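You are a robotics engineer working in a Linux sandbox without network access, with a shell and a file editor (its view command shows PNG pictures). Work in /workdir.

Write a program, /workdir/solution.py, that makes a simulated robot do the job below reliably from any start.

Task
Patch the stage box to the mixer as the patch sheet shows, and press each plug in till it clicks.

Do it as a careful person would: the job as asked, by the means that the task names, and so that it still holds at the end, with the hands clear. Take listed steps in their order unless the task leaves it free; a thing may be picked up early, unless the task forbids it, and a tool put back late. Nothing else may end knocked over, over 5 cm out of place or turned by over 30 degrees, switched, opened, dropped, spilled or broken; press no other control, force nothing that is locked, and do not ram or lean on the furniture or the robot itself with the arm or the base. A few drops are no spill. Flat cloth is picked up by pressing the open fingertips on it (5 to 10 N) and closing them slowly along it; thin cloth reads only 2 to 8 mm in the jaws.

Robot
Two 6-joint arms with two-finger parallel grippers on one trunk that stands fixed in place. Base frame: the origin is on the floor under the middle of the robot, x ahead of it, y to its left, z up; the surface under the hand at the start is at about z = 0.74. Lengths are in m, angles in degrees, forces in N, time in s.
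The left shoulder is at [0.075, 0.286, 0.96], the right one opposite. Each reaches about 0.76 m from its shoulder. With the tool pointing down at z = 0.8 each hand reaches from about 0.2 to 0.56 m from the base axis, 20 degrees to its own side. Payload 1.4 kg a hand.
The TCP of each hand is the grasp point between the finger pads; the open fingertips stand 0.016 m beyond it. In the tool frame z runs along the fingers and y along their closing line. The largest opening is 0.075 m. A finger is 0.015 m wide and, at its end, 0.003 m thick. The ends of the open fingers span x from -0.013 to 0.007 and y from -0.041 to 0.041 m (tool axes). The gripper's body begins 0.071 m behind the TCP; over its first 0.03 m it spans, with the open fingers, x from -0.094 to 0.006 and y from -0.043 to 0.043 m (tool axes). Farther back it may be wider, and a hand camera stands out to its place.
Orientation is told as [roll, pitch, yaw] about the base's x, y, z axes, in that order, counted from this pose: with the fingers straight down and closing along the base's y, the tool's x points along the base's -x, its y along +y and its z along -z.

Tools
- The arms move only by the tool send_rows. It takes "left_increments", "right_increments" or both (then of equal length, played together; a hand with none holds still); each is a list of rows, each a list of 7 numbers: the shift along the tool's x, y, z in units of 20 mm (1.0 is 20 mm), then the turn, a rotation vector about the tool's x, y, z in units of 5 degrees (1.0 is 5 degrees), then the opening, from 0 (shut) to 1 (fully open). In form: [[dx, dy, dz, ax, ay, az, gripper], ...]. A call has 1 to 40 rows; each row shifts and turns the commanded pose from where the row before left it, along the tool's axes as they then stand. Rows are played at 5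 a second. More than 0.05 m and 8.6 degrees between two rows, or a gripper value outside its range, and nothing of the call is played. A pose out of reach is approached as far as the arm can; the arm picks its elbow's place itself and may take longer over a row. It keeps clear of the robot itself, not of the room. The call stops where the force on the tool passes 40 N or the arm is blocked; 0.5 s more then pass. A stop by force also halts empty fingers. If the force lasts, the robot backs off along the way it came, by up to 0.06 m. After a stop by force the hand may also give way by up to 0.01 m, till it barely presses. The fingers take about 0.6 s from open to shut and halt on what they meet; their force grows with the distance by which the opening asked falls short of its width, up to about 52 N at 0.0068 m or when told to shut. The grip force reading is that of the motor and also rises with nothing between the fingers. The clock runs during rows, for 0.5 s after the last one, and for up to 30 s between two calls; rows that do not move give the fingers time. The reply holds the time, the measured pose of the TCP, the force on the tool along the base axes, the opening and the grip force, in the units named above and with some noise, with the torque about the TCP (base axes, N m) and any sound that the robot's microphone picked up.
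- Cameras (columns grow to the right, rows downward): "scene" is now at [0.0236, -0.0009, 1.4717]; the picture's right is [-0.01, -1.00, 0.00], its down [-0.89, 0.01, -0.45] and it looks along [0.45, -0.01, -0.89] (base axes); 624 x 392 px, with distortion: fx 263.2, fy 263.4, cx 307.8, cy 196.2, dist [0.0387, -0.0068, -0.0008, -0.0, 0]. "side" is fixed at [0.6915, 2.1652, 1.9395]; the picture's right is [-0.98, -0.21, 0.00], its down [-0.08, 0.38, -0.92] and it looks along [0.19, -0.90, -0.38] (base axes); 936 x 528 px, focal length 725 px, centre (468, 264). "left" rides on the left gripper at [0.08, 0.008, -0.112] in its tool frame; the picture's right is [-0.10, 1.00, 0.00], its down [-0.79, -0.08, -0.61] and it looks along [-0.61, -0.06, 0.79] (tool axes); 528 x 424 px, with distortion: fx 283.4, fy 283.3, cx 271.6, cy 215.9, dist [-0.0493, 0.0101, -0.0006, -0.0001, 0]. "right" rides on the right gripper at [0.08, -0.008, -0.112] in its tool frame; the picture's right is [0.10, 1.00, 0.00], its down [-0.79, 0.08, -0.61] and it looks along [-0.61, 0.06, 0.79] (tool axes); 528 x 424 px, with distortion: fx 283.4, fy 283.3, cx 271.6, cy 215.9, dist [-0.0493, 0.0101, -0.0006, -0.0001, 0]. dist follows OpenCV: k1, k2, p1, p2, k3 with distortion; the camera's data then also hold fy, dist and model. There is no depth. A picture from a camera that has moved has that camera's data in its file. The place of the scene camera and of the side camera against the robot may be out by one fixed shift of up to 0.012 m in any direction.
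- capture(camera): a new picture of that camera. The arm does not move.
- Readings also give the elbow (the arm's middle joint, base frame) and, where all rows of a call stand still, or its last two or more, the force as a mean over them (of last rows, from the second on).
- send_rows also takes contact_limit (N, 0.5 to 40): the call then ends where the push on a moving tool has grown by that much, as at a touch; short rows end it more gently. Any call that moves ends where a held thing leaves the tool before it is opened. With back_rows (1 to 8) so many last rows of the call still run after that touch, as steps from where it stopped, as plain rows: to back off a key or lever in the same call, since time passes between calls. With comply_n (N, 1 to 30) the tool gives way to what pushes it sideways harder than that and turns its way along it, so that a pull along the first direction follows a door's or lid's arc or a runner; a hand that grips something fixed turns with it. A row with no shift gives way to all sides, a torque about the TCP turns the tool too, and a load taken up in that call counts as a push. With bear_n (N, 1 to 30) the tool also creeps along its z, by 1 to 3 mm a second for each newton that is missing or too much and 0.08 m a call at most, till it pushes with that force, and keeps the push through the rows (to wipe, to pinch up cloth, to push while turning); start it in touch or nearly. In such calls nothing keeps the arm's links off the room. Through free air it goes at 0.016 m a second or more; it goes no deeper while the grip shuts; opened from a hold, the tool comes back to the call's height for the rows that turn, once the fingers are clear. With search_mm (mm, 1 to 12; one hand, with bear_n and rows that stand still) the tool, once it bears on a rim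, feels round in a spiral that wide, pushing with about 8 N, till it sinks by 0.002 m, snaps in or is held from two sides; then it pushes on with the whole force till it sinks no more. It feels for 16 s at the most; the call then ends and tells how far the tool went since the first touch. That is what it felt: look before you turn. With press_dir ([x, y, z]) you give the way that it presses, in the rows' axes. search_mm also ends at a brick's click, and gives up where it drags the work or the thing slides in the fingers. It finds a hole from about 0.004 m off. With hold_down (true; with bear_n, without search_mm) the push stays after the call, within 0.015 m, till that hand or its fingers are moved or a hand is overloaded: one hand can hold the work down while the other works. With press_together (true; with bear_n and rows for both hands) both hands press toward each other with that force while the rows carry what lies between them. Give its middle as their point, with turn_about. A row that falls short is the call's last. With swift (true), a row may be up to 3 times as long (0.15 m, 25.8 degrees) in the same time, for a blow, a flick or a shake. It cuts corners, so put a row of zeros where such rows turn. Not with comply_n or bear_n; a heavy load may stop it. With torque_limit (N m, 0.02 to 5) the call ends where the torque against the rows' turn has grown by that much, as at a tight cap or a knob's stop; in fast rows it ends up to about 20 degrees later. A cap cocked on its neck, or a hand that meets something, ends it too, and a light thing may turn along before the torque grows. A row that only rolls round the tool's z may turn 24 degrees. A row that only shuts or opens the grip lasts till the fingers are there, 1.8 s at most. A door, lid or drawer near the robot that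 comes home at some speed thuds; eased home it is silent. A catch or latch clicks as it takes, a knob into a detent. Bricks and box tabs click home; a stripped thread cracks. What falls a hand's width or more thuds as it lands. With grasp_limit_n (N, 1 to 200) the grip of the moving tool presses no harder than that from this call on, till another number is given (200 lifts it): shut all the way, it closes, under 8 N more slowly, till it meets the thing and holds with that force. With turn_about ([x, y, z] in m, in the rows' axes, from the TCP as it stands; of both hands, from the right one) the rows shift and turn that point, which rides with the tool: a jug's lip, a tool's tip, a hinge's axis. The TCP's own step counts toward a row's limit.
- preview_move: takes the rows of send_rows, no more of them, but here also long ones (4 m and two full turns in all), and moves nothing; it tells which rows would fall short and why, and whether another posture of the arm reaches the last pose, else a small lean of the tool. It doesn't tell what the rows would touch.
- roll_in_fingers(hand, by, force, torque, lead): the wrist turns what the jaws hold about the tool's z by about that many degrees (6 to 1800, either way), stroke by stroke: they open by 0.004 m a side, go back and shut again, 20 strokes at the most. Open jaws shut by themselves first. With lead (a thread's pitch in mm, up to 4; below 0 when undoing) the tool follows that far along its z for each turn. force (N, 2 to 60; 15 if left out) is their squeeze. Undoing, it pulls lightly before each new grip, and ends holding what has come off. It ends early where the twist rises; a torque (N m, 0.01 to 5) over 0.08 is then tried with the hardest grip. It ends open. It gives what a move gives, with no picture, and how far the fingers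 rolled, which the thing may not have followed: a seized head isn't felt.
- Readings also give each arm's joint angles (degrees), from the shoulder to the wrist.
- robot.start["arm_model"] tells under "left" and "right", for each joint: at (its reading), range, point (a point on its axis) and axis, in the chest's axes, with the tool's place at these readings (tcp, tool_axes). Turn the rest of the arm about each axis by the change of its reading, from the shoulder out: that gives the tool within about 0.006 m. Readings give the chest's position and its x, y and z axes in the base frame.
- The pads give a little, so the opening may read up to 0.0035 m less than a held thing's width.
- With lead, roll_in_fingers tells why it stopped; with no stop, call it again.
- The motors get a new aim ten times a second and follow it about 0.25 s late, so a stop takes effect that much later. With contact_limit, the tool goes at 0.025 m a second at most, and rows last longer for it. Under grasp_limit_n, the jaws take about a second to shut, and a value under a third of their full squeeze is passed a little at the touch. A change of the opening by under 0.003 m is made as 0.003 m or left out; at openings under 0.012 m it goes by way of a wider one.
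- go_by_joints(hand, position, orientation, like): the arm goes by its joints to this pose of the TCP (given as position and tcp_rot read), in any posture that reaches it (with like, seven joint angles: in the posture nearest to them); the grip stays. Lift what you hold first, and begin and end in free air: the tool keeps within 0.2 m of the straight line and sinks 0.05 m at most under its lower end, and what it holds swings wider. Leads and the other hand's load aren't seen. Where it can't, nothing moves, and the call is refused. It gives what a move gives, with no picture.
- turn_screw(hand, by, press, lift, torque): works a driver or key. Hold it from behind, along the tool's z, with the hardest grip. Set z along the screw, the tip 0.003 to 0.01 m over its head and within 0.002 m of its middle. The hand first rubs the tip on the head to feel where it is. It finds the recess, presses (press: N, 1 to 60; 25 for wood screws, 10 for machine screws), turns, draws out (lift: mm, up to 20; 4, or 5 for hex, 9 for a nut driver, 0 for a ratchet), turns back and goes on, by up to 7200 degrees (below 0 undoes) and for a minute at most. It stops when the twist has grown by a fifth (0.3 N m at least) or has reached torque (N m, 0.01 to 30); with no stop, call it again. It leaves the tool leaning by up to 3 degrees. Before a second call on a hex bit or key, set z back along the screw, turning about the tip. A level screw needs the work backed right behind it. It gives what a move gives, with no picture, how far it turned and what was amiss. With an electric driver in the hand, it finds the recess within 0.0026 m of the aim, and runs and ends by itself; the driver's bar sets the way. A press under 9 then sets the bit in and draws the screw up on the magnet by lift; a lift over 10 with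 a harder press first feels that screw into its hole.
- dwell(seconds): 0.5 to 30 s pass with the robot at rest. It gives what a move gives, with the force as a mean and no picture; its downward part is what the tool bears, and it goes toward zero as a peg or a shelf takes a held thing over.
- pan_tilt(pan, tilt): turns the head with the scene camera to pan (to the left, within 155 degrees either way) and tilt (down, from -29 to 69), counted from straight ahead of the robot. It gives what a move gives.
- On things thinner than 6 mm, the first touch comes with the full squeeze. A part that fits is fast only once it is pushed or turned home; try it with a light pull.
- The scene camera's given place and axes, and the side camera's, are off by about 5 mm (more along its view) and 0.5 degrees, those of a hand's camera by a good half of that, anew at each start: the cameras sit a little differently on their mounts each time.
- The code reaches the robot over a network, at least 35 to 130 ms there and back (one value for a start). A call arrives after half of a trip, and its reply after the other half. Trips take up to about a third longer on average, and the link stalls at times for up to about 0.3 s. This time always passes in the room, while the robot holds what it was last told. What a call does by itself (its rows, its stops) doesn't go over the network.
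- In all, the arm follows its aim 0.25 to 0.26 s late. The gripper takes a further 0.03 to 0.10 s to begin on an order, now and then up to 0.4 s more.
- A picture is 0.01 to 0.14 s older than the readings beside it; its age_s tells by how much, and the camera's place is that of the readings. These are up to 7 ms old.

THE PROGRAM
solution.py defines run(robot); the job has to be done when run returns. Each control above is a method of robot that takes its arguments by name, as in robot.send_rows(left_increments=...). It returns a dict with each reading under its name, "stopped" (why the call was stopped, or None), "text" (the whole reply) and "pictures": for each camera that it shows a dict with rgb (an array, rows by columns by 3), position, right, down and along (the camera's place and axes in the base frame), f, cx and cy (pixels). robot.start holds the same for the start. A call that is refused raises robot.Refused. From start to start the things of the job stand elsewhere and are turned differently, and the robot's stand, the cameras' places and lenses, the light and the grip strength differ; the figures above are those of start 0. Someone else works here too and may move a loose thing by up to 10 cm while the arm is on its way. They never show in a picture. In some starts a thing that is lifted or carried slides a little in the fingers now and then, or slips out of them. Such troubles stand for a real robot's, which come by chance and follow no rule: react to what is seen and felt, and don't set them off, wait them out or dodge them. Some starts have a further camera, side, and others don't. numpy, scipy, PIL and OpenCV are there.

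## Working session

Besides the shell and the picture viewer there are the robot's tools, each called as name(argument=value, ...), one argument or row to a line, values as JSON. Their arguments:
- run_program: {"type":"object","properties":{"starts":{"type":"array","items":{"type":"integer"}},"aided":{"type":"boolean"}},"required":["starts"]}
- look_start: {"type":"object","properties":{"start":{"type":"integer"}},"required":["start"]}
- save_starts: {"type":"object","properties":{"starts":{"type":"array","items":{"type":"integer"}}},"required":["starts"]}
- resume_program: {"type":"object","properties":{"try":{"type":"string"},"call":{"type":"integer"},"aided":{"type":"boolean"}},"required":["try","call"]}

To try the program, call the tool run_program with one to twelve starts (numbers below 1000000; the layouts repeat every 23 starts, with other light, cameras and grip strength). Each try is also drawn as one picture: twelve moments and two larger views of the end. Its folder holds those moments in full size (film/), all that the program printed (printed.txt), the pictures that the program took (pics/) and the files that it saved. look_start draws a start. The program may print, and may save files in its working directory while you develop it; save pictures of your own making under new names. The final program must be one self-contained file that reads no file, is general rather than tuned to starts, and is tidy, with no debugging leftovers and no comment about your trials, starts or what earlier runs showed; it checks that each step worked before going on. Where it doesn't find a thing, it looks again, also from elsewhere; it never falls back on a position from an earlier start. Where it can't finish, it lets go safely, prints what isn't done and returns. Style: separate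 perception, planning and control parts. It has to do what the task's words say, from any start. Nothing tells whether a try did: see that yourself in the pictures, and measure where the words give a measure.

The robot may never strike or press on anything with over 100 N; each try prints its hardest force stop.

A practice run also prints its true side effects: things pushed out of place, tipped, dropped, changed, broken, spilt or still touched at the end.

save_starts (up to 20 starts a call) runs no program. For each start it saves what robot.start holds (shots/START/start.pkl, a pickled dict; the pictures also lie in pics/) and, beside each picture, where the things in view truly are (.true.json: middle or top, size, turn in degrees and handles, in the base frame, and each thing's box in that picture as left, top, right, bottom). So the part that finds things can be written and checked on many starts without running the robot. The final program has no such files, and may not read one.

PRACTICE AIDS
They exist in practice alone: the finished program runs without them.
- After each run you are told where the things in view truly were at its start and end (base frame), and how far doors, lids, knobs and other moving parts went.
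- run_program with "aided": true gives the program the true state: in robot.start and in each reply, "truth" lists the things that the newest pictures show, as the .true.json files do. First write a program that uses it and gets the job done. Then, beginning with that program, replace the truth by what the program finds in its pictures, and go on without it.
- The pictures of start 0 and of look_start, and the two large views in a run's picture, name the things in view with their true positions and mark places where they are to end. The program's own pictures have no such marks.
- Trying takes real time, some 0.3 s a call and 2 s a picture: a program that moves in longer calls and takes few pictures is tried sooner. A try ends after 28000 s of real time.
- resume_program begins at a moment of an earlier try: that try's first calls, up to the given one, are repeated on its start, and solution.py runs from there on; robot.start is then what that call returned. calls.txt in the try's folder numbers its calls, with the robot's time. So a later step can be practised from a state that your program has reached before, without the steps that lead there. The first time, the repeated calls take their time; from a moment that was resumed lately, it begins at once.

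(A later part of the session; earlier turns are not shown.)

```bash
cd /workdir && cat src/60_space.py; cat src/70_control.py
```

```text
# ======================================================================================================================
# Planning: free space and routes
# ======================================================================================================================

ROBOT_BODY = [Solid(box_corners((-0.3, 0.166), (-0.5, 0.5), (0.78, 0.862))),
              Solid(box_corners((-0.3, 0.12), (-0.42, 0.42), (0.86, 1.02))),
              Solid(box_corners((-0.3, 0.07), (-0.1, 0.1), (0.5, 1.6)))]
PANEL_SOLIDS = {name: Solid(box_corners(PANEL_X[name], (-PANEL_HALF_WIDTH, PANEL_HALF_WIDTH), (-PANEL_HEIGHT, 0)))
                for name in PANELS}
KNOBS = box_corners((-52 * MM, -77 * MM, -107 * MM, -122 * MM, -137 * MM), SOCKET_Y, (-1 * MM,))
PLUG_SPINE = np.linspace(-5 * MM, TAIL - 5 * MM, 6)[:, None] * Z
GRIPPER_HOOKS = np.array([(0, 0, 0), (0.09, 0, -0.11), (-0.09, 0, -0.08)])
CORD_LENGTH = 0.42
HELD_OPENING = 19 * MM
JOINT_STIFFNESS = np.array([80, 80, 80, 10, 10, 10])
PARKING = {hand: solve_joints(hand, frame(tool_rotation(0, -10, 0), (0.27, 0.4 * SIDE[hand], 1.02)))[0] for hand in HANDS}

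# The point to which a held plug's cord leads, and how far from there the plug's tail may be taken.
Leash = namedtuple("Leash", "point length")


def ramp(value, good, bad):
    """0 at a good value and better, 1 at a bad one, and growing as a square."""
    return np.maximum((value - good) / (bad - good), 0) ** 2


@lru_cache(maxsize=None)
def gripper_points(hand, millimetres):
    return np.vstack([solid.points for solid in gripper_solids(hand, millimetres)])


class Posture:
    """An arm at many joint angles (n x 6): points on its gripper, and balls that stand for its links and its load."""

    def __init__(self, hand, joints, opening, grasp=None):
        self.hand, self.joints, self.opening = hand, np.atleast_2d(joints), opening
        self.tool, links = arm_links(hand, self.joints)
        self.points = apply(self.tool, gripper_points(hand, round(opening / MM)))
        _, elbow, root, end, wrist = np.moveaxis(links, 1, 0)
        self.balls = np.stack([elbow, wrist] + [root + share * (end - root) for share in np.linspace(0, 1, 7)], 1)
        self.radii = np.array([0.045, 0.042] + [0.04] * 7)
        self.load = self.balls[:, :0] if grasp is None else apply(self.tool @ inverse(grasp), PLUG_SPINE)
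        self.balls = np.concatenate([self.balls, self.load], 1)
        self.radii = np.r_[self.radii, [PLUG_RADIUS] * self.load.shape[1]]

    def gap_to_points(self, points, radii=0.0):
        return (gripper_gap(self.hand, self.opening, apply(inverse(self.tool), points)) - radii).min(-1)

    def gap_to_arm(self, other):
        apart = np.linalg.norm(self.balls[:, :, None] - other.balls[:, None], axis=-1) - self.radii[:, None] - other.radii
        gaps = [apart.min((1, 2))]
        near = np.linalg.norm(self.tool[:, :3, 3] - other.tool[:, :3, 3], axis=-1).min() < 0.42
        for a, b in ((self, other), (other, self)):
            gaps += [a.gap_to_points(b.balls, b.radii)] + ([a.gap_to_points(b.points)] if near else [])
        return np.min(np.broadcast_arrays(*gaps), 0)


class Room:
    """What stands in the arms' way: the table, the panels, the sheet, the plugs that are in and the robot's trunk."""

    def __init__(self, calibration):
        self.calibration = calibration
        self.sheet = Solid(box_corners((0.56, 0.9), (-0.4, 0.3), (0.7, 1.08)))
        self.seated = []

    def keep_off_sheet(self, pose=None):
        """Takes the sheet for a tent at a pose, or for one that fills the space behind the stage box."""
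        if pose is None:
            wedge = [(x + 0.3 * z, y, z) for x in (0.075, 0.3) for y in (-0.3, 0.3) for z in (-0.05, 0.28)]
            self.sheet = Solid(apply(self.calibration.panel("stage box"), wedge))
        else:
            face = apply(pose, box_corners(SHEET_X, SHEET_Y, [5 * MM]))
            self.sheet = Solid(np.vstack([face, face + 0.3 * X]))

    def admits_panel(self, pose):
        """Whether a panel at a pose would stand flat on the table, clear of the sheet."""
        rise = pose[2, 3] - PANEL_HEIGHT - self.calibration.table()
        return abs(rise) < 0.01 and pose[2, 2] > np.cos(4 * DEG) and self.sheet.gap(pose[:3, 3]) > 0.015

    def gap(self, posture):
        """The arm's distance from everything but the table. The robot keeps off its own body by its joints as read."""
        as_read = forward(posture.hand, self.calibration.read_joints(posture.hand, posture.joints))
        solids = [(posture.tool @ inverse(as_read), solid) for solid in ROBOT_BODY] + [(np.eye(4), self.sheet)]
        solids += [(self.calibration.panel(name), PANEL_SOLIDS[name]) for name in self.calibration.place_of]
        gaps = []
        for pose, solid in solids:
            gaps.append(solid.gap(apply(inverse(pose), posture.points)).min(1))
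            gaps.append((solid.gap(apply(inverse(pose), posture.balls)) - posture.radii).min(1))
        bumps = [apply(plug.socket(self.calibration), PLUG_SPINE) for plug in self.seated]
        bumps += [apply(self.calibration.panel("mixer"), KNOBS)] if "mixer" in self.calibration.place_of else []
        if bumps:
            bumps = np.vstack(bumps)
            gaps.append(posture.gap_to_points(bumps, PLUG_RADIUS))
            gaps.append((np.linalg.norm(posture.balls[:, :, None] - bumps, axis=-1).min(2) - posture.radii).min(1) - PLUG_RADIUS)
        return np.min(gaps, 0)

    def gap_to_cords(self, points):
        """Roughly how far points are from the cords that rise from seated plugs and arch between them."""
        cords = [np.full(3, np.inf)]
        for plug in self.seated:
            start, end = (apply(end.socket(self.calibration), TAIL * Z) for end in (plug, plug.partner))
            shares = (0, 0.15, 0.3, 0.45) if plug.partner in self.seated else (0,)
            cords += [start] + [start + 0.04 * Z + share * (end - start) for share in shares]
        return np.linalg.norm(points[..., None, :] - cords, axis=-1).min(-1)

    def gap_to_panels(self, points):
        gaps = [PANEL_SOLIDS[name].gap(apply(inverse(self.calibration.panel(name)), points)) for name in self.calibration.place_of]
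        return np.min(gaps, 0, initial=np.inf)

    def behind_panels(self, points, eyes):
        """Which points on the table a panel hides."""
        below_top, sights = self.calibration.table() + PANEL_HEIGHT - MM - points[..., 2], eyes - points
        return (below_top > 0.02) & (self.gap_to_panels(points + sights * (below_top / sights[..., 2])[..., None]) < 8 * MM)

    def ground(self, points):
        """The height of what lies under points."""
        table = self.calibration.table()
        return table + PANEL_HEIGHT * (self.gap_to_panels(points * (1, 1, 0) + (table + 0.02) * Z) < 0)

    def height(self, posture, tips=True):
        """The arm's height over the table, with or without its fingertips."""
        counted = tips | (gripper_points(posture.hand, round(posture.opening / MM))[:, 2] < -20 * MM)
        lowest = np.minimum(posture.points[:, counted, 2].min(1), (posture.balls[..., 2] - posture.radii).min(1))
        return lowest - self.calibration.table()

    def depth_in_arches(self, tools):
        """How deep a gripper at each of some poses is in the space that the cord of a patched lead can reach."""
        points, depth = apply(tools, GRIPPER_HOOKS), 0.0
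        for plug in self.seated:
            if plug.kind == "male" and plug.partner in self.seated:
                way = sum(np.linalg.norm(points - apply(end.socket(self.calibration), TAIL * Z), axis=-1) for end in (plug, plug.partner))
                depth = np.maximum(depth, (CORD_LENGTH - 0.02 - way.min(1)) / 2)
        return depth

    def depth_in_cords(self, posture):
        """How deep the gripper is in the space in which cords lie and arch."""
        depth, points = 0.05 - self.height(posture), np.concatenate([posture.points, posture.load], 1)
        for plug in self.seated:
            offset = points - plug.socket(self.calibration)[:3, 3]
            depth = np.maximum(depth, np.minimum(0.145 - offset[..., 2], 0.14 - np.hypot(offset[..., 0], offset[..., 1])).max(1))
        return np.maximum(depth, 0.3 * self.depth_in_arches(posture.tool))

    def pushing_aim(self, hand, pose, point, force):
        """The aim, in joints as read, at which the soft arm stands at a pose and pushes with a force through a point of
        its tool; and how far that aim keeps from the robot's body, into which the robot would not follow it."""
        joints = self.calibration.read_joints(hand, solve_joints(hand, pose)[0])
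        points = apply(forward(hand, joints + 1e-5 * np.eye(7, 6, -1)), point)
        aim = np.clip(joints + (points[1:] - points[0]) @ force / 1e-5 / JOINT_STIFFNESS, JOINT_LOW, JOINT_HIGH)
        gripper = Posture(hand, aim, HELD_OPENING).points
        return aim, min(solid.gap(gripper).min() for solid in ROBOT_BODY)


def joint_line(a, b, step):
    count = max(1, int(np.ceil(np.abs((b - a) * (1.5, 1.5, 1.5, 1, 1, 1)).max() / step)))
    return a + np.arange(1, count + 1)[:, None] / count * (b - a)


def plan_route(room, hand, start, goal, opening, other, grasp=None, leash=None):
    """Joint angles to pass through on the way to the goal, clear of the room and of the other arm's posture."""
    def measures(joints):
        posture = Posture(hand, joints, opening, grasp)
        gap = np.minimum(np.minimum(room.gap(posture), room.height(posture)), posture.gap_to_arm(other))
        overreach = np.zeros(len(gap))
        if leash is not None:
            tails = apply(posture.tool @ inverse(grasp), TAIL * Z)
            overreach = np.maximum(np.linalg.norm(tails - leash.point, axis=-1) - leash.length + 0.01, 0)
        return gap, room.depth_in_cords(posture), overreach

    def raised(pose, height):
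        """The pose lifted to a height, and pointed outward as far as the arm needs to get there."""
        across = unit(np.cross(pose[:3, 3] - arm_base(hand), Z))
        poses = frame(turn_about(across, np.arange(0, 50, 8) * DEG) @ pose[:3, :3], pose[:3, 3] + max(height - pose[2, 3], 0.02) * Z)
        return poses[np.argmax(solve_joints(hand, poses)[1] > 5 * DEG)]

    end_gaps, _, end_overreach = measures(np.array([start, goal]))
    first, last = forward(hand, start), forward(hand, goal)
    middle, table = forward(hand, (start + goal) / 2), room.calibration.table()
    drawn_back = first @ shift(z=-0.06), last @ shift(z=-0.06)
    options = [[], drawn_back[:1], drawn_back[1:]]
    for height in table + np.array([0.15, 0.22, 0.29]):
        options += [[raised(first, height)], [raised(last, height)], [raised(middle, height)],
                    [raised(first, height), raised(last, height)]]
    random, plain = np.random.default_rng(0), len(options)
    for poses in [[middle], [first, last], drawn_back[:1], drawn_back, [first], [first, middle, last]] * 20:
        options.append([frame(position=random.normal((0, 0.03 * SIDE[hand], 0.05), 0.05)) @ pose
                        @ frame(turn(random.normal(0, 0.2, 3))) for pose in poses])
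    best, least = None, np.inf
    for number, vias in enumerate(options):
        if number >= plain and least < np.inf and not best[1]:
            break
        joints, margins = solve_joints(hand, np.array(vias).reshape(-1, 4, 4))
        corners = [start, *joints, goal]
        length = np.linalg.norm(np.diff(corners, axis=0), axis=1).sum()
        if (margins < 3 * DEG).any() or length > least:
            continue
        path = np.vstack([joint_line(a, b, 5 * DEG) for a, b in zip(corners, corners[1:])])
        gap, depth, overreach = measures(path)
        tools = forward(hand, path)
        allowed = np.min([max(end_gap, -5 * MM) + 0.15 * separation(end, tools)[0] - 2 * MM
                          for end, end_gap in zip((first, last), end_gaps)] + [np.full(len(path), 0.025)], 0)
        stretch = max(overreach.max() - end_overreach.max(), 0)
        crowding = np.maximum(allowed - gap, 0).max()
        sideways = np.linalg.norm(np.diff(np.vstack([first[:2, 3], tools[:, :2, 3]]), axis=0), axis=1)
        cost = length + depth @ (1.5 + 400 * sideways) + 60 * stretch + 200 * crowding
        if (gap > np.minimum(allowed, 6 * MM)).all() and cost < least:
            best, least = (corners[1:], crowding > 5 * MM or stretch > 0.02), cost
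    if best is None:
        raise Trouble(f"no free way for the {hand} arm")
    return best[0]


def plan_giving_way(room, hand, tool, lag, other, random):
    """Joint angles at which a hand is turned far the way that a cord has pulled it, so that the cord can slide off."""
    wish = 0.02 * unit(lag[0]), 55 * DEG * unit(unit(lag[1]) + random.normal(0, 0.3, 3))
    changes = random.normal(0, 1, (2, 500, 3)) * random.uniform(0, 1, (500, 1))
    poses = frame(turn(wish[1] + 0.5 * changes[1]) @ tool[:3, :3], tool[:3, 3] + wish[0] + 0.03 * changes[0])
    joints, margins = solve_joints(hand, poses)
    posture = Posture(hand, joints, LEAVING_OPENING)
    gap = np.minimum(np.minimum(room.gap(posture), room.height(posture)), posture.gap_to_arm(other))
    return joints[np.argmin(np.linalg.norm(changes, axis=(0, 2)) + 9 * ramp(gap, 0.015, 0.005) + 9 * ramp(margins, 8 * DEG, 3 * DEG))]


GAZE = unit(np.array([-0.33, 0, 0.94]))


def camera_views(hand, target, distance, rotations):
    """Tool poses, one for each rotation, that show a point above the fingers in the hand's picture."""
    return frame(rotations, target - rotations @ CAMERA_MOUNT[hand][:3, 3] - distance * (rotations @ GAZE))


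def plan_view(room, hand, target, distance, rotation, other):
    """Joint angles for a look at a point, as near as may be to the wished distance and tool rotation."""
    random, count = np.random.default_rng(0), 1200
    turns = random.normal(0, 1, (count, 3)) * np.linspace(0, 0.5, count)[:, None]
    swings, farther = random.uniform((-2, 0), (2, 1), (count, 2)).T * (np.arange(count) % [[2], [3]] > 0)
    rotations = turn_about(Z, swings) @ rotation @ turn(turns)
    tools = camera_views(hand, target, (distance + 0.12 * farther ** 2)[:, None], rotations)
    joints, margins = solve_joints(hand, tools)
    costs = (np.linalg.norm(rotations @ GAZE - rotation @ GAZE, axis=1) + 0.3 * separation(frame(rotation), tools)[1]
             + 0.6 * farther ** 2 + ramp(margins, 15 * DEG, 4 * DEG) + room.behind_panels(target, apply(tools, CAMERA_MOUNT[hand][:3, 3])))
    best, least = None, np.inf
    for batch in np.array_split([k for k in np.argsort(costs) if margins[k] > 6 * DEG], 8):
        if len(batch) and costs[batch[0]] < least:
            posture = Posture(hand, joints[batch], FULL_OPENING)
            gap = np.minimum(np.minimum(room.gap(posture), room.height(posture)), posture.gap_to_arm(other))
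            totals = np.where(gap > 0.02, costs[batch] + 15 * room.depth_in_cords(posture), np.inf)
            if totals.min() < least:
                best, least = joints[batch[totals.argmin()]], totals.min()
    if best is None:
        raise Trouble(f"the {hand} hand cannot look there")
    return best


# ======================================================================================================================
# Control
# ======================================================================================================================

ROW_UNITS = np.r_[[20 * MM] * 3, [5 * DEG] * 3]
JOINT_FRICTION = np.array([0.16, 0.3, 0.14, 0.18, 0.22, 0.16]) * DEG
PLUG_WIDTHS = (15 * MM, 22 * MM)


class Arms:
    """Moves the arms and takes their pictures. Joints and poses are the true ones, as far as the calibration knows.

    The robot takes steps from its last commanded pose, so that pose (the aim) is kept track of. Each joint's aim leads
    its goal by what friction will hold it back. A lag is the shift and the turn by which a tool was last held off its way.
    """

    def __init__(self, robot, calibration):
        self.robot, self.calibration, self.reading = robot, calibration, robot.start
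        self.aims = {hand: self._read_pose(hand) for hand in HANDS}
        self.leads = {hand: np.zeros(6) for hand in HANDS}
        self.grips = {hand: FULL_OPENING for hand in HANDS}
        self.lags = {hand: np.zeros((2, 3)) for hand in HANDS}
        self.clicked = self.popped = False

    def _read_pose(self, hand):
        return frame(tool_rotation(*self.reading[f"{hand}_tcp_rot"]), self.reading[f"{hand}_position"])

    def _read_joints(self, hand):
        return solve_joints(hand, self._read_pose(hand))[0]

    def joints(self, hand):
        return self.calibration.true_joints(hand, self._read_joints(hand))

    def tool(self, hand):
        return forward(hand, self.joints(hand))

    def opening(self, hand):
        return max(self.reading[f"{hand}_gripper_width"], 0.0)

    def force(self, hand):
        return np.array(self.reading[f"{hand}_contact_force"])

    def holds_plug(self, hand):
        return self.grips[hand] == 0 and PLUG_WIDTHS[0] < self.opening(hand) < PLUG_WIDTHS[1]

    def heard(self, *sounds):
        lines = [line for line in self.reading["text"].splitlines() if line.startswith("heard")]
        return any(sound in line for line in lines for sound in sounds)

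    def picture(self, hand):
        picture = Picture(self.robot.capture(camera=hand)["pictures"][hand])
        picture.hand, picture.read = hand, solve_joints(hand, picture.pose @ inverse(CAMERA_MOUNT[hand]))[0]
        return self.place(picture)

    def place(self, picture):
        """Sets the camera and the grippers of the newest picture where the calibration puts them."""
        hand, other = picture.hand, OTHER[picture.hand]
        picture.tool = forward(hand, self.calibration.true_joints(hand, picture.read))
        picture.pose = picture.tool @ self.calibration.mount(hand)
        picture.grippers = [(hand, picture.tool, self.opening(hand)), (other, self.tool(other), self.opening(other))]
        return picture

    def _send(self, hand, aims, **options):
        """Leads the aim through some poses and rests on the last. Returns whether the call ran to its end."""
        poses = [self.aims[hand]]
        for aim in aims:
            distance, angle = separation(poses[-1], aim)
            poses += list(straight_path(poses[-1], aim, 1 + int(max(distance / 0.048, angle / (8.3 * DEG)))))
        steps = step_between(np.array(poses), np.array(poses[1:] + poses[-1:]))
        rows = [[*map(float, step / ROW_UNITS), self.grips[hand] / FULL_OPENING] for step in steps]
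        try:
            self.reading = self.robot.send_rows(**{f"{hand}_increments": rows}, **options)
        except self.robot.Refused as refusal:
            raise Trouble(f"the {hand} arm refused a move: {refusal}") from refusal
        self.aims[hand], self.popped = poses[-1], self.popped or self.heard("pop")
        self.clicked = self.heard("snap", "click") or self.clicked and not self.heard("pop")
        if self.reading["stopped"]:
            self._take_up_aim(hand)
        return not self.reading["stopped"]

    def _take_up_aim(self, hand):
        self.aims[hand] = forward(hand, self._read_joints(hand) + self.leads[hand])

    def grip(self, hand, opening):
        """Sets the fingers; 0 shuts them with their full force."""
        if opening != self.grips[hand]:
            self.grips[hand] = opening
            self._send(hand, [self.aims[hand]] * 2)

    def relax(self, hand):
        """Makes the pose at which the arm stands its aim, so that it no longer pulls or pushes."""
        with suppress(self.robot.Refused):
            self.reading = self.robot.go_by_joints(hand=hand, position=self.reading[f"{hand}_position"],
                                                   orientation=self.reading[f"{hand}_tcp_rot"],
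                                                   like=self.reading[f"{hand}_joint angles"])
        self._take_up_aim(hand)

    def follow(self, hand, path, pace=1.0, stride=30, leeway=15 * MM, **options):
        """Goes along closely spaced joint angles, checking after each stride of rows while a plug is held or they run low.
        Returns whether the arm got to their end; where it is held back by more than the leeway, it gives way."""
        read = np.vstack([self._read_joints(hand), self.calibration.read_joints(hand, path)])
        distance, angle = separation(*(forward(hand, part) for part in (read[:-1], read[1:])))
        progress = np.r_[0, np.cumsum(np.maximum(distance / 0.032, angle / (6 * DEG)))] / pace
        marks = np.linspace(0, progress[-1], int(progress[-1]) + 2)
        read = np.stack([np.interp(marks, progress, column) for column in read.T], 1)
        made_up = np.zeros((2, 3))
        while len(read) > 1:
            wary = (stride == 1 or any(map(self.holds_plug, HANDS))) | (forward(hand, read[1:])[:, 2, 3] < self.calibration.table() + 0.2)
            rows = min(np.searchsorted(np.cumsum(wary), stride) + 1, 30)
            part, read, aims = read[:rows + 1], read[rows:], [self.aims[hand]]
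            for before, joints in zip(part, part[1:]):
                self.leads[hand] = np.clip(self.leads[hand] + 3 * (joints - before), -JOINT_FRICTION, JOINT_FRICTION)
                aims.append(forward(hand, joints + self.leads[hand]))
            if not self._send(hand, aims[1:], **options):
                return False
            goal = forward(hand, part[-1])
            miss = step_between(goal, self._read_pose(hand))
            self.lags[hand] = made_up + miss.reshape(2, 3) @ goal[:3, :3].T
            if np.linalg.norm(self.lags[hand][0]) > leeway:
                self._send(hand, aims[-2:-5:-1])
                self.relax(hand)
                return False
            self.aims[hand] = aims[-1] @ step_pose(0.35 * miss)
            made_up += 0.35 * (self.lags[hand] - made_up)
        return True

    def travel(self, hand, corners, stride):
        """Goes through joint angles; with a plug in the hand slowly, as its cord may catch. Returns whether it got there."""
        corners = [self.joints(hand), *corners]
        path = np.vstack([joint_line(a, b, DEG) for a, b in zip(corners, corners[1:])])
        return self.follow(hand, path, 0.7 if self.holds_plug(hand) else 1, stride, 18 * MM)

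    def move(self, hand, goal, pace=0.5, **options):
        """Takes the tool straight to a pose, or as far as it reaches. Returns whether it got there."""
        path, margins = solve_joints(hand, straight_path(self.tool(hand), goal, 20))
        reached = np.cumprod(margins > min(0, margins[0] - 0.2 * DEG)).astype(bool)
        return reached.any() and self.follow(hand, path[reached], pace, **options) and reached.all()

    def settle(self, hand, goal, tolerance, point=np.zeros(3), way=Z, tries=5):
        """Goes to a pose and corrects till a point of the tool is that near its place across the given way."""
        for _ in range(tries):
            if not self.move(hand, goal):
                raise Trouble(f"the {hand} hand did not get to its place")
            miss = apply(inverse(goal) @ self.tool(hand), point) - point
            if np.linalg.norm(np.cross(miss, way)) < tolerance and abs(miss @ way) < 2 * tolerance:
                break

    def push(self, hand, aim):
        """Leads the aim to joint angles, as read, that the arm is not expected to get to."""
        self.leads[hand] = np.zeros(6)
        aims = forward(hand, joint_line(solve_joints(hand, self.aims[hand])[0], aim, 1.5 * DEG))
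        self._send(hand, aims[::-1 - len(aims) // 30][::-1])
```

```bash
cd /workdir && cat src/20_picture.py | sed -n 1,130p; cat dev/hooks.py; cat mkresume.py; cat dev/b3.py
```

```text
# ======================================================================================================================
# Perception: pictures and edge fitting
# ======================================================================================================================

GRAY = np.ones(3) / 3
HUES = {"red": (-20, 12), "orange": (12, 35), "yellow": (35, 75), "green": (85, 165), "blue": (195, 250)}
COLOUR_MIXES = {"red": (1.2, -0.8, -0.4), "orange": (1.1, -0.2, -0.9), "yellow": (0.6, 0.6, -1.2),
                "green": (-1, 2, -1), "blue": (-1.1, -0.5, 1.6)}


class Picture:
    """One camera picture. `pose` is the camera's, and `grippers` lists hand, tool pose and opening of each hand."""

    def __init__(self, data):
        self.rgb = np.asarray(data["rgb"])[..., :3]
        self.height, self.width = self.rgb.shape[:2]
        self.focal = np.array([data["f"], data.get("fy", data["f"])], float)
        self.centre = np.array([data["cx"], data["cy"]], float)
        self.distortion = np.array(data.get("dist", np.zeros(5)), float)
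        u, _, v = np.linalg.svd(np.c_[data["right"], data["down"], data["along"]])
        self.pose = frame(u @ v, data["position"])
        self.grippers = []
        light = (self.rgb.astype(np.float32) / 255) ** 2.2
        self.light = cv2.GaussianBlur(light / self._white(light), (0, 0), 0.6)
        self.tones = np.minimum(self.light, 1.2) ** 0.45
        self._shades = {}

    @staticmethod
    def _white(light):
        """The colour of white. Most of any view is grey or white, so the median hue of what is not burnt out tells it."""
        pixels = light[::4, ::4].reshape(-1, 3)
        top = pixels.max(1)
        usable = pixels[(top > 0.02) & (top < 0.93)]
        if len(usable) < 50:
            return np.ones(3, np.float32)
        cast = np.median(usable / usable.mean(1, keepdims=True), 0)
        return (cast * max(np.percentile(top / cast.max(), 90), 0.2)).astype(np.float32)

    def shade(self, colour):
        """An image of how far each pixel has a lead's colour, with its brightness, its darkest channel, and whether it
        is on a cord of another colour. Blue cords are not told there, as the stage box is blue too."""
        if colour not in self._shades:
            hue, saturation, value = cv2.split(cv2.cvtColor(self.tones, cv2.COLOR_RGB2HSV))
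            vivid = np.clip((saturation - 0.28) / 0.2, 0, 1) * np.clip((value - 0.1) / 0.08, 0, 1)
            low, high = HUES[colour]
            foreign = (vivid > 0.7) & ((hue - low + 6) % 360 > high - low + 12) & ((hue + 20) % 360 < 185)
            foreign = cv2.dilate(cv2.erode(foreign.astype(np.float32), np.ones((3, 3))), np.ones((7, 7)))
            self._shades[colour] = np.dstack([vivid * ((hue - low) % 360 < high - low), value, self.tones.min(2), foreign])
        return self._shades[colour]

    def under_cords(self, points, own_colour="blue"):
        return self.sample(self.project(points), self.shade(own_colour))[..., 3] > 0.5

    def shows(self, points, margin=1.0 * MM):
        """Which points are in view and not behind a gripper."""
        seen = self.inside(self.project(points), 3)
        for hand, tool, opening in self.grippers:
            back = inverse(tool)
            seen &= ~gripper_hides(hand, opening, apply(back, self.pose[:3, 3]), apply(back, points), margin)
        return seen

    def off_ray(self, pixel, point):
        """How far a point is from the line of sight through a pixel."""
        return np.linalg.norm(np.cross(point - self.pose[:3, 3], self.rays([pixel])[0]))

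    def project(self, points):
        """Pixels of points of the base frame; far outside the picture for those not in front of the lens."""
        local = (points - self.pose[:3, 3]) @ self.pose[:3, :3]
        depth = np.maximum(local[..., 2], 1e-6)
        x, y = np.clip(local[..., 0] / depth, -2, 2), np.clip(local[..., 1] / depth, -2, 2)
        k1, k2, p1, p2, k3 = self.distortion
        r2 = x * x + y * y
        gain = 1 + r2 * (k1 + r2 * (k2 + r2 * k3))
        pixels = np.stack([x * gain + 2 * p1 * x * y + p2 * (r2 + 2 * x * x),
                           y * gain + p1 * (r2 + 2 * y * y) + 2 * p2 * x * y], -1) * self.focal + self.centre
        return np.where(((local[..., 2] > 0.01) & (r2 < 2.5))[..., None], pixels, -1000.0)

    def rays(self, pixels):
        """Unit directions in the base frame through pixels (n x 2)."""
        matrix = np.array([[self.focal[0], 0, self.centre[0]], [0, self.focal[1], self.centre[1]], [0, 0, 1]])
        flat = cv2.undistortPoints(np.asarray(pixels, float).reshape(-1, 1, 2), matrix, self.distortion)[:, 0]
        return unit(np.c_[flat, np.ones(len(flat))]) @ self.pose[:3, :3].T

    def on_level(self, pixels, height):
        """Where the rays through pixels meet a level plane."""
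        rays, eye = self.rays(pixels), self.pose[:3, 3]
        return eye + rays * ((height - eye[2]) / np.minimum(rays[:, 2], -1e-3))[:, None]

    def inside(self, pixels, margin=1):
        return ((pixels[..., 0] >= margin) & (pixels[..., 0] <= self.width - 1 - margin)
                & (pixels[..., 1] >= margin) & (pixels[..., 1] <= self.height - 1 - margin))

    def sample(self, pixels, image=None, method=cv2.INTER_LINEAR):
        image = self.light if image is None else image
        flat = pixels.reshape(-1, 2).astype(np.float32)
        width = min(len(flat), 4096)
        padded = np.resize(flat, (-(-len(flat) // width), width, 2))
        values = cv2.remap(image, padded, None, method).reshape((-1,) + image.shape[2:])
        return values[:len(flat)].reshape(pixels.shape[:-1] + image.shape[2:])

    def flatten(self, pose, x_range, y_range, pitch, image=None):
        """The plane z = 0 of a pose as an image, x upward and y to the left, and the mask of what is in view."""
        x = np.arange(x_range[1], x_range[0], -pitch) - pitch / 2
        y = np.arange(y_range[1], y_range[0], -pitch) - pitch / 2
        pixels = self.project(pose[:3, 3] + x[:, None, None] * pose[:3, 0] + y[None, :, None] * pose[:3, 1])
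        return self.sample(pixels, image), self.inside(pixels)


class Edges:
    """Points on the edges of a model: their tangent, the way to the brighter side, the colour mix in which that side
    is brighter, a weight, and whether either side may be the brighter one."""

    def __init__(self):
        self.parts = []

    def add(self, points, tangent, brighter, mix=GRAY, weight=1.0, either=False):
        points = np.atleast_2d(points)
        columns = [np.broadcast_to(np.asarray(c, float), points.shape) for c in (points, tangent, brighter, mix)]
        self.parts.append(np.hstack(columns + [np.broadcast_to([weight, either], (len(points), 2))]))

    def add_line(self, a, b, spacing, brighter, **more):
        a, b = np.asarray(a, float), np.asarray(b, float)
        count = max(1, round(np.linalg.norm(b - a) / spacing))
        self.add(a + ((np.arange(count) + 0.5) / count)[:, None] * (b - a), unit(b - a), brighter, **more)

    def add_rectangle(self, middle, along, across, spacing, bright=True, **more):
        """A rectangle of half sides `along` and `across`, brighter or darker than its surroundings."""
        for out, side in ((along, across), (-along, across), (across, along), (-across, along)):
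            short = side - 1.0 * MM * unit(side)
            self.add_line(middle + out - short, middle + out + short, spacing, unit(out) * (-1 if bright else 1), **more)
import pickle, time, traceback
np.set_printoptions(precision=1,suppress=True,linewidth=220)
DEV={'n':0,'call':0,'fits':[],'truth':{},'pics':{},'depth':0}
CAP=2300
SC=np.r_[[1000]*3,[1/DEG]*3]
def desc(g):
    z=g[:3,2];b=np.arccos(-z[2])/DEG*(1 if g[2,0]<0 else -1);c=apply(g,CAMERA_MOUNT['left'][:3,3]*[1,0,1])
    return '%s%.0f b%.0f f%.0f'%('R' if holds_rear(g) else 'N',apply(g,8*MM*Z)[2]*1000,b,np.arctan2(z[1],z[0])/DEG)
LOG=[]
def say(*a):
    if not LOG: LOG.append(open('log.txt','w'))
    LOG[0].write(' '*DEV['depth']+' '.join(str(x) for x in a)+'\n');LOG[0].flush()
import builtins
def print(*a):
    say('!!',*a)
    if ' plug: ' not in str(a[0]) or 'Traceback' in str(a[0]): builtins.print(*a)
class TimeUp(BaseException): pass
class Spy:
    def __init__(s,r): s.r=r;s.start=r.start;s.Refused=r.Refused
    def capture(s,camera):
        r=s.r.capture(camera=camera);DEV['n']+=1;DEV['call']+=1
        for t in r.get('truth',[]): DEV['truth'][t['name']]=t
        return r
    def send_rows(s,**k):
        if DEV.get('preview') and len(list(k.values())[0])>4:
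            t=s.r.preview_move(**{a:b for a,b in k.items() if 'incr' in a})['text'];DEV['call']+=1
            if 'short' in t or DEV['preview']==1: say('PREVIEW',t[:600]);DEV['preview']=2
        r=s.r.send_rows(**k);DEV['call']+=1
        if r['clock']>CAP: raise TimeUp()
        h='left' if 'left_increments' in k else 'right'
        extra=[l for l in r['text'].split('\n') if l.strip() and not l.startswith(('left','right','chest','head','clock','stops so'))]
        F=np.array(r[h+'_contact_force'])
        if extra or r['stopped'] or len(k)>1 or np.linalg.norm(F)>18: say('#%d'%DEV['call'],h,{a:b for a,b in k.items() if 'incr' not in a and a!='press_dir'},'t%.0f'%r['clock'],'F',F,'w',r[h+'_gripper_width'],'STOP' if r['stopped'] else '',r['stopped'] or '',extra)
        return r
    def go_by_joints(s,**k):
        DEV['call']+=1
        try: r=s.r.go_by_joints(**k)
        except Exception as e: say('RELAX REFUSED',e);raise
        extra=[l for l in r['text'].split('\n') if l.strip() and not l.startswith(('left','right','chest','head','clock'))]
        d=(np.array(r[k['hand']+'_position'])-k['position'])*1000
        if any('heard' in l for l in extra) or r['stopped'] or abs(d).max()>12: say('RELAX',d,r['stopped'],extra)
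        return r
    def __getattr__(s,n): return getattr(s.r,n)
def wrap(cls,name,after=None,before=None):
    f=getattr(cls,name)
    def g(self,*a,**k):
        if before: say('>',name,before(self,*a,**k));DEV['depth']+=1
        try: r=f(self,*a,**k)
        finally:
            if before: DEV['depth']-=1
        if after:
            t=after(self,r,*a,**k)
            if t: say(name,t)
        return r
    setattr(cls,name,g)
def _pic(self,p,hand):
    p.n=DEV['n'];DEV['pics'][p.n]=dict(pose=p.pose,grippers=p.grippers,hand=hand,call=DEV['call'],read=p.read,focal=p.focal,centre=p.centre,distortion=p.distortion)
wrap(Arms,'picture',_pic)
_fp=fit_plug
def fit_plug(picture,colour,kind,prior,stiff,*a,**k):
    f=_fp(picture,colour,kind,prior,stiff,*a,**k)
    if kind and 'least_score' not in k:
        DEV['fits'].append(('plug',picture.n,picture.pose,colour,kind,f.pose,f.with_stripe,prior,stiff))
        say('pic%d %s fit'%(picture.n,picture.hand),colour,kind,'share %.2f n%.0f sc%.1f fr%.2f st%d'%(f.share,f.count,f.score,f.front,f.with_stripe),step_between(prior,f.pose)*SC,'' if f.good() else 'BAD')
    return f
_fps=find_plugs
def find_plugs(picture,colour,*a):
    r=_fps(picture,colour,*a)
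    for f in r:
        DEV['fits'].append(('plug',picture.n,picture.pose,colour,f.kind() or 'female',f.pose,f.with_stripe,None,None));say(' found',colour,f.kind(),'fr%.2f s%.2f n%.0f sc%.1f st%d'%(f.front,f.share,f.count,f.score,f.with_stripe),f.pose[:3,3]*1000,f.pose[:3,2])
    return r
def _scan(self,r,p,*a):
    o=[]
    for pl in r:
        t=DEV['truth'].get(str(pl));o.append('%s%s%s%s'%(pl.colour[0],pl.kind[0],(pl.middle()*1000).round().astype(int),'' if not t else 'e%.0f'%(1000*np.linalg.norm(pl.middle()-t['centre']))))
    return 'pic%d '%p.n+' '.join(o)
wrap(Job,'scan',_scan)
_fpa=fit_panel
def fit_panel(picture,name,pose,a,b):
    f=_fpa(picture,name,pose,a,b)
    if b<=2*DEG and a>2.5*MM:
        DEV['fits'].append(('panel',picture.n,picture.pose,name,f.pose));say('pic%d'%picture.n,name,'share %.2f n%.0f/%.0f'%(f.share,f.count,f.expected),step_between(pose,f.pose)*SC)
    return f
for _n in ('pick','insert','hand_over','locate','put_down','pull_aside','recover','try_socket','tug','free_cord','drive_home','lift_clear'): wrap(Job,_n,before=lambda s,p,*a,**k:'%s call%d t%.0f cpu%.0f'%(p,DEV['call'],s.arms.reading['clock'],time.process_time()))
wrap(Job,'study_grasp',lambda s,r,p,*a,**k:'%s %s w%.1f'%(s.hand,desc(s.held),s.arms.opening(s.hand)*1000))
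wrap(Job,'sight_socket',lambda s,r,p,*a,**k:'tip %s tilt %s F %s'%(r[1]*1000,step_between(r[0],p.pose)[3:]/DEG,s.arms.force(s.hand)))
wrap(GraspPlanner,'picks',lambda s,r,*a:['%.1f %s %s o%.0f'%(c,h,desc(g),o*1000) for c,h,g,o in r[:2]] or 'none')
wrap(GraspPlanner,'next_hand_over',lambda s,r,g,held,*a:'%s at %s gap %.0f'%(desc(r[0]),(r[1][:3,3]*1000).round(),grasps_gap(g,held,r[0][None])[0]*1000))
wrap(GraspPlanner,'hoist',lambda s,r,h,held,now,l:'%s land %s'%([(forward(h,q)[:3,3]*1000).round() for q in r],apply(l,22*MM*Z)*1000))
wrap(Arms,'grip',lambda s,r,h,o:'w%.1f'%(s.opening(h)*1000) if o==0 and not s.holds_plug(h) else '')
wrap(Arms,'settle',lambda s,r,h,goal,*a,**k:'%s'%(step_between(goal,s.tool(h))*SC))
wrap(Arms,'follow',lambda s,r,h,path,*a,**k:('lag %s F %s'%(s.lags[h][0]*1000,s.force(h)) if np.linalg.norm(s.lags[h][0])>0.008 else '') if r else 'FAILED lag '+str(s.lags[h].ravel()*SC)+' %s miss %s goal %s q %s now %s'%(h,step_between(forward(h,path[-1]),s.tool(h))*SC,forward(h,path[-1])[:3,3]*1000,s.calibration.read_joints(h,path[-1])/DEG,s._read_joints(h)/DEG))
wrap(Job,'press',lambda s,r,p,socket,held,d,f:'%dN %s'%(f,step_between(socket,s.arms.tool(s.hand)@inverse(held))*SC))
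def dump(job=None):
    pickle.dump({'fits':DEV['fits'],'pics':DEV['pics'],'panels':job and {n:job.calibration.panel(n) for n in job.calibration.place_of},'cal':job and job.calibration.__dict__|{'mount_fits':{}},'plugs':job and {str(p):p.pose for p in job.plugs}},open('log.pkl','wb'))

for _n in ('find_panel_again','survey','calibrate','read_sheet','inspect','withdraw','give_way'): wrap(Job,_n,before=lambda s,*a,**k:'%s call%d t%.0f cpu%.0f'%(a,DEV['call'],s.arms.reading['clock'],time.process_time()))
wrap(Calibration,'add_sight',lambda s,r,hand,read,cam,name,fit,moved:'pic%d %s %s s%.2f %s %s'%(DEV['n'],hand,name,fit.share,fit.pose[:3,3]*1000,'NEW PLACE' if moved else ''))
wrap(Job,'look_into_sockets',lambda s,r,*a:{str(p):round(h*1000,1) for p,h in r.items()} or 'nothing')
_sis=sight_in_socket
def sight_in_socket(*a):
    r=_sis(*a)
    if r: say('   sight',r.offset*1000,np.array(height_in_socket([r]))*1000)
    return r
wrap(Job,'read_sheet',lambda s,r:[(str(p),p.index) for p in s.plugs])
wrap(Job,'__init__',lambda s,r,*a:DEV.update(job=s))
_run=run
def run(robot):
    try: _run(Spy(robot))
    except TimeUp: print('TIME UP')
    except Exception: print(traceback.format_exc())
    job=DEV['job']
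    import resource
    print('SEATED',len(job.room.seated),*['%s%s%d'%(p.colour[0],p.kind[0].upper(),p.setbacks) for p in job.plugs if p.setbacks])
    dump(job)
"""python3 mkresume.py RUN pic body.py: a dev program that rebuilds the job's state at a picture and runs body(job,P)"""
from show import *
import base64,re,os
L,pic,d=load(sys.argv[1]);n=int(sys.argv[2]);log=open(d+'/log.txt').read();log=log[:log.index('pic%d '%(n+1))] if 'pic%d '%(n+1) in log else log
cal=dict(L['cal']);first={}
for i,nm in enumerate(re.findall(r'add_sight pic\d+ \w+ (mixer|stage box).*NEW PLACE',log)): first[nm]=i
cal['place_of']=first
poses={'%s %s plug'%(f[3],f[4]):f[5] for f in L['fits'] if f[0]=='plug' and f[1]<=n}
seated=re.findall(r'> drive_home (\w+ \w+ plug)',log)
blob=base64.b64encode(pickle.dumps((cal,poses,seated)))
src=open('dev/hooks.py').read()+open(sys.argv[3]).read()+'''
def _run(robot):
    import base64
    cal,poses,seated=pickle.loads(base64.b64decode(%r));job=Job(robot);job.calibration.__dict__.update(cal);job.room.keep_off_sheet();P={}
    for col,a,b in [('red','A','3'),('blue','B','1'),('yellow','C','6'),('green','E','2'),('orange','F','5')]:
        ends=[Plug(col,'female',a),Plug(col,'male',b)];ends[0].partner,ends[1].partner=ends[::-1];job.plugs+=ends
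        for e in ends: e.pose=poses.get(str(e));P[col[0]+e.kind[0].upper()]=e
    job.room.seated=[p for s in dict.fromkeys(seated) for p in job.plugs if str(p)==s]
    for h in HANDS: job.arms.grips[h]=0 if job.arms.opening(h)<0.022 else job.arms.opening(h)
    body(job,P)
'''%blob
open('dev/_resume.py','w').write(src);os.system('python3 build.py dev/_resume.py')
_his=height_in_socket
def body(job,P):
    job.room.seated=job.plugs[:]
    for _ in range(3):
        if job.inspect(): break
        job.patch_all()
    job.withdraw()
```

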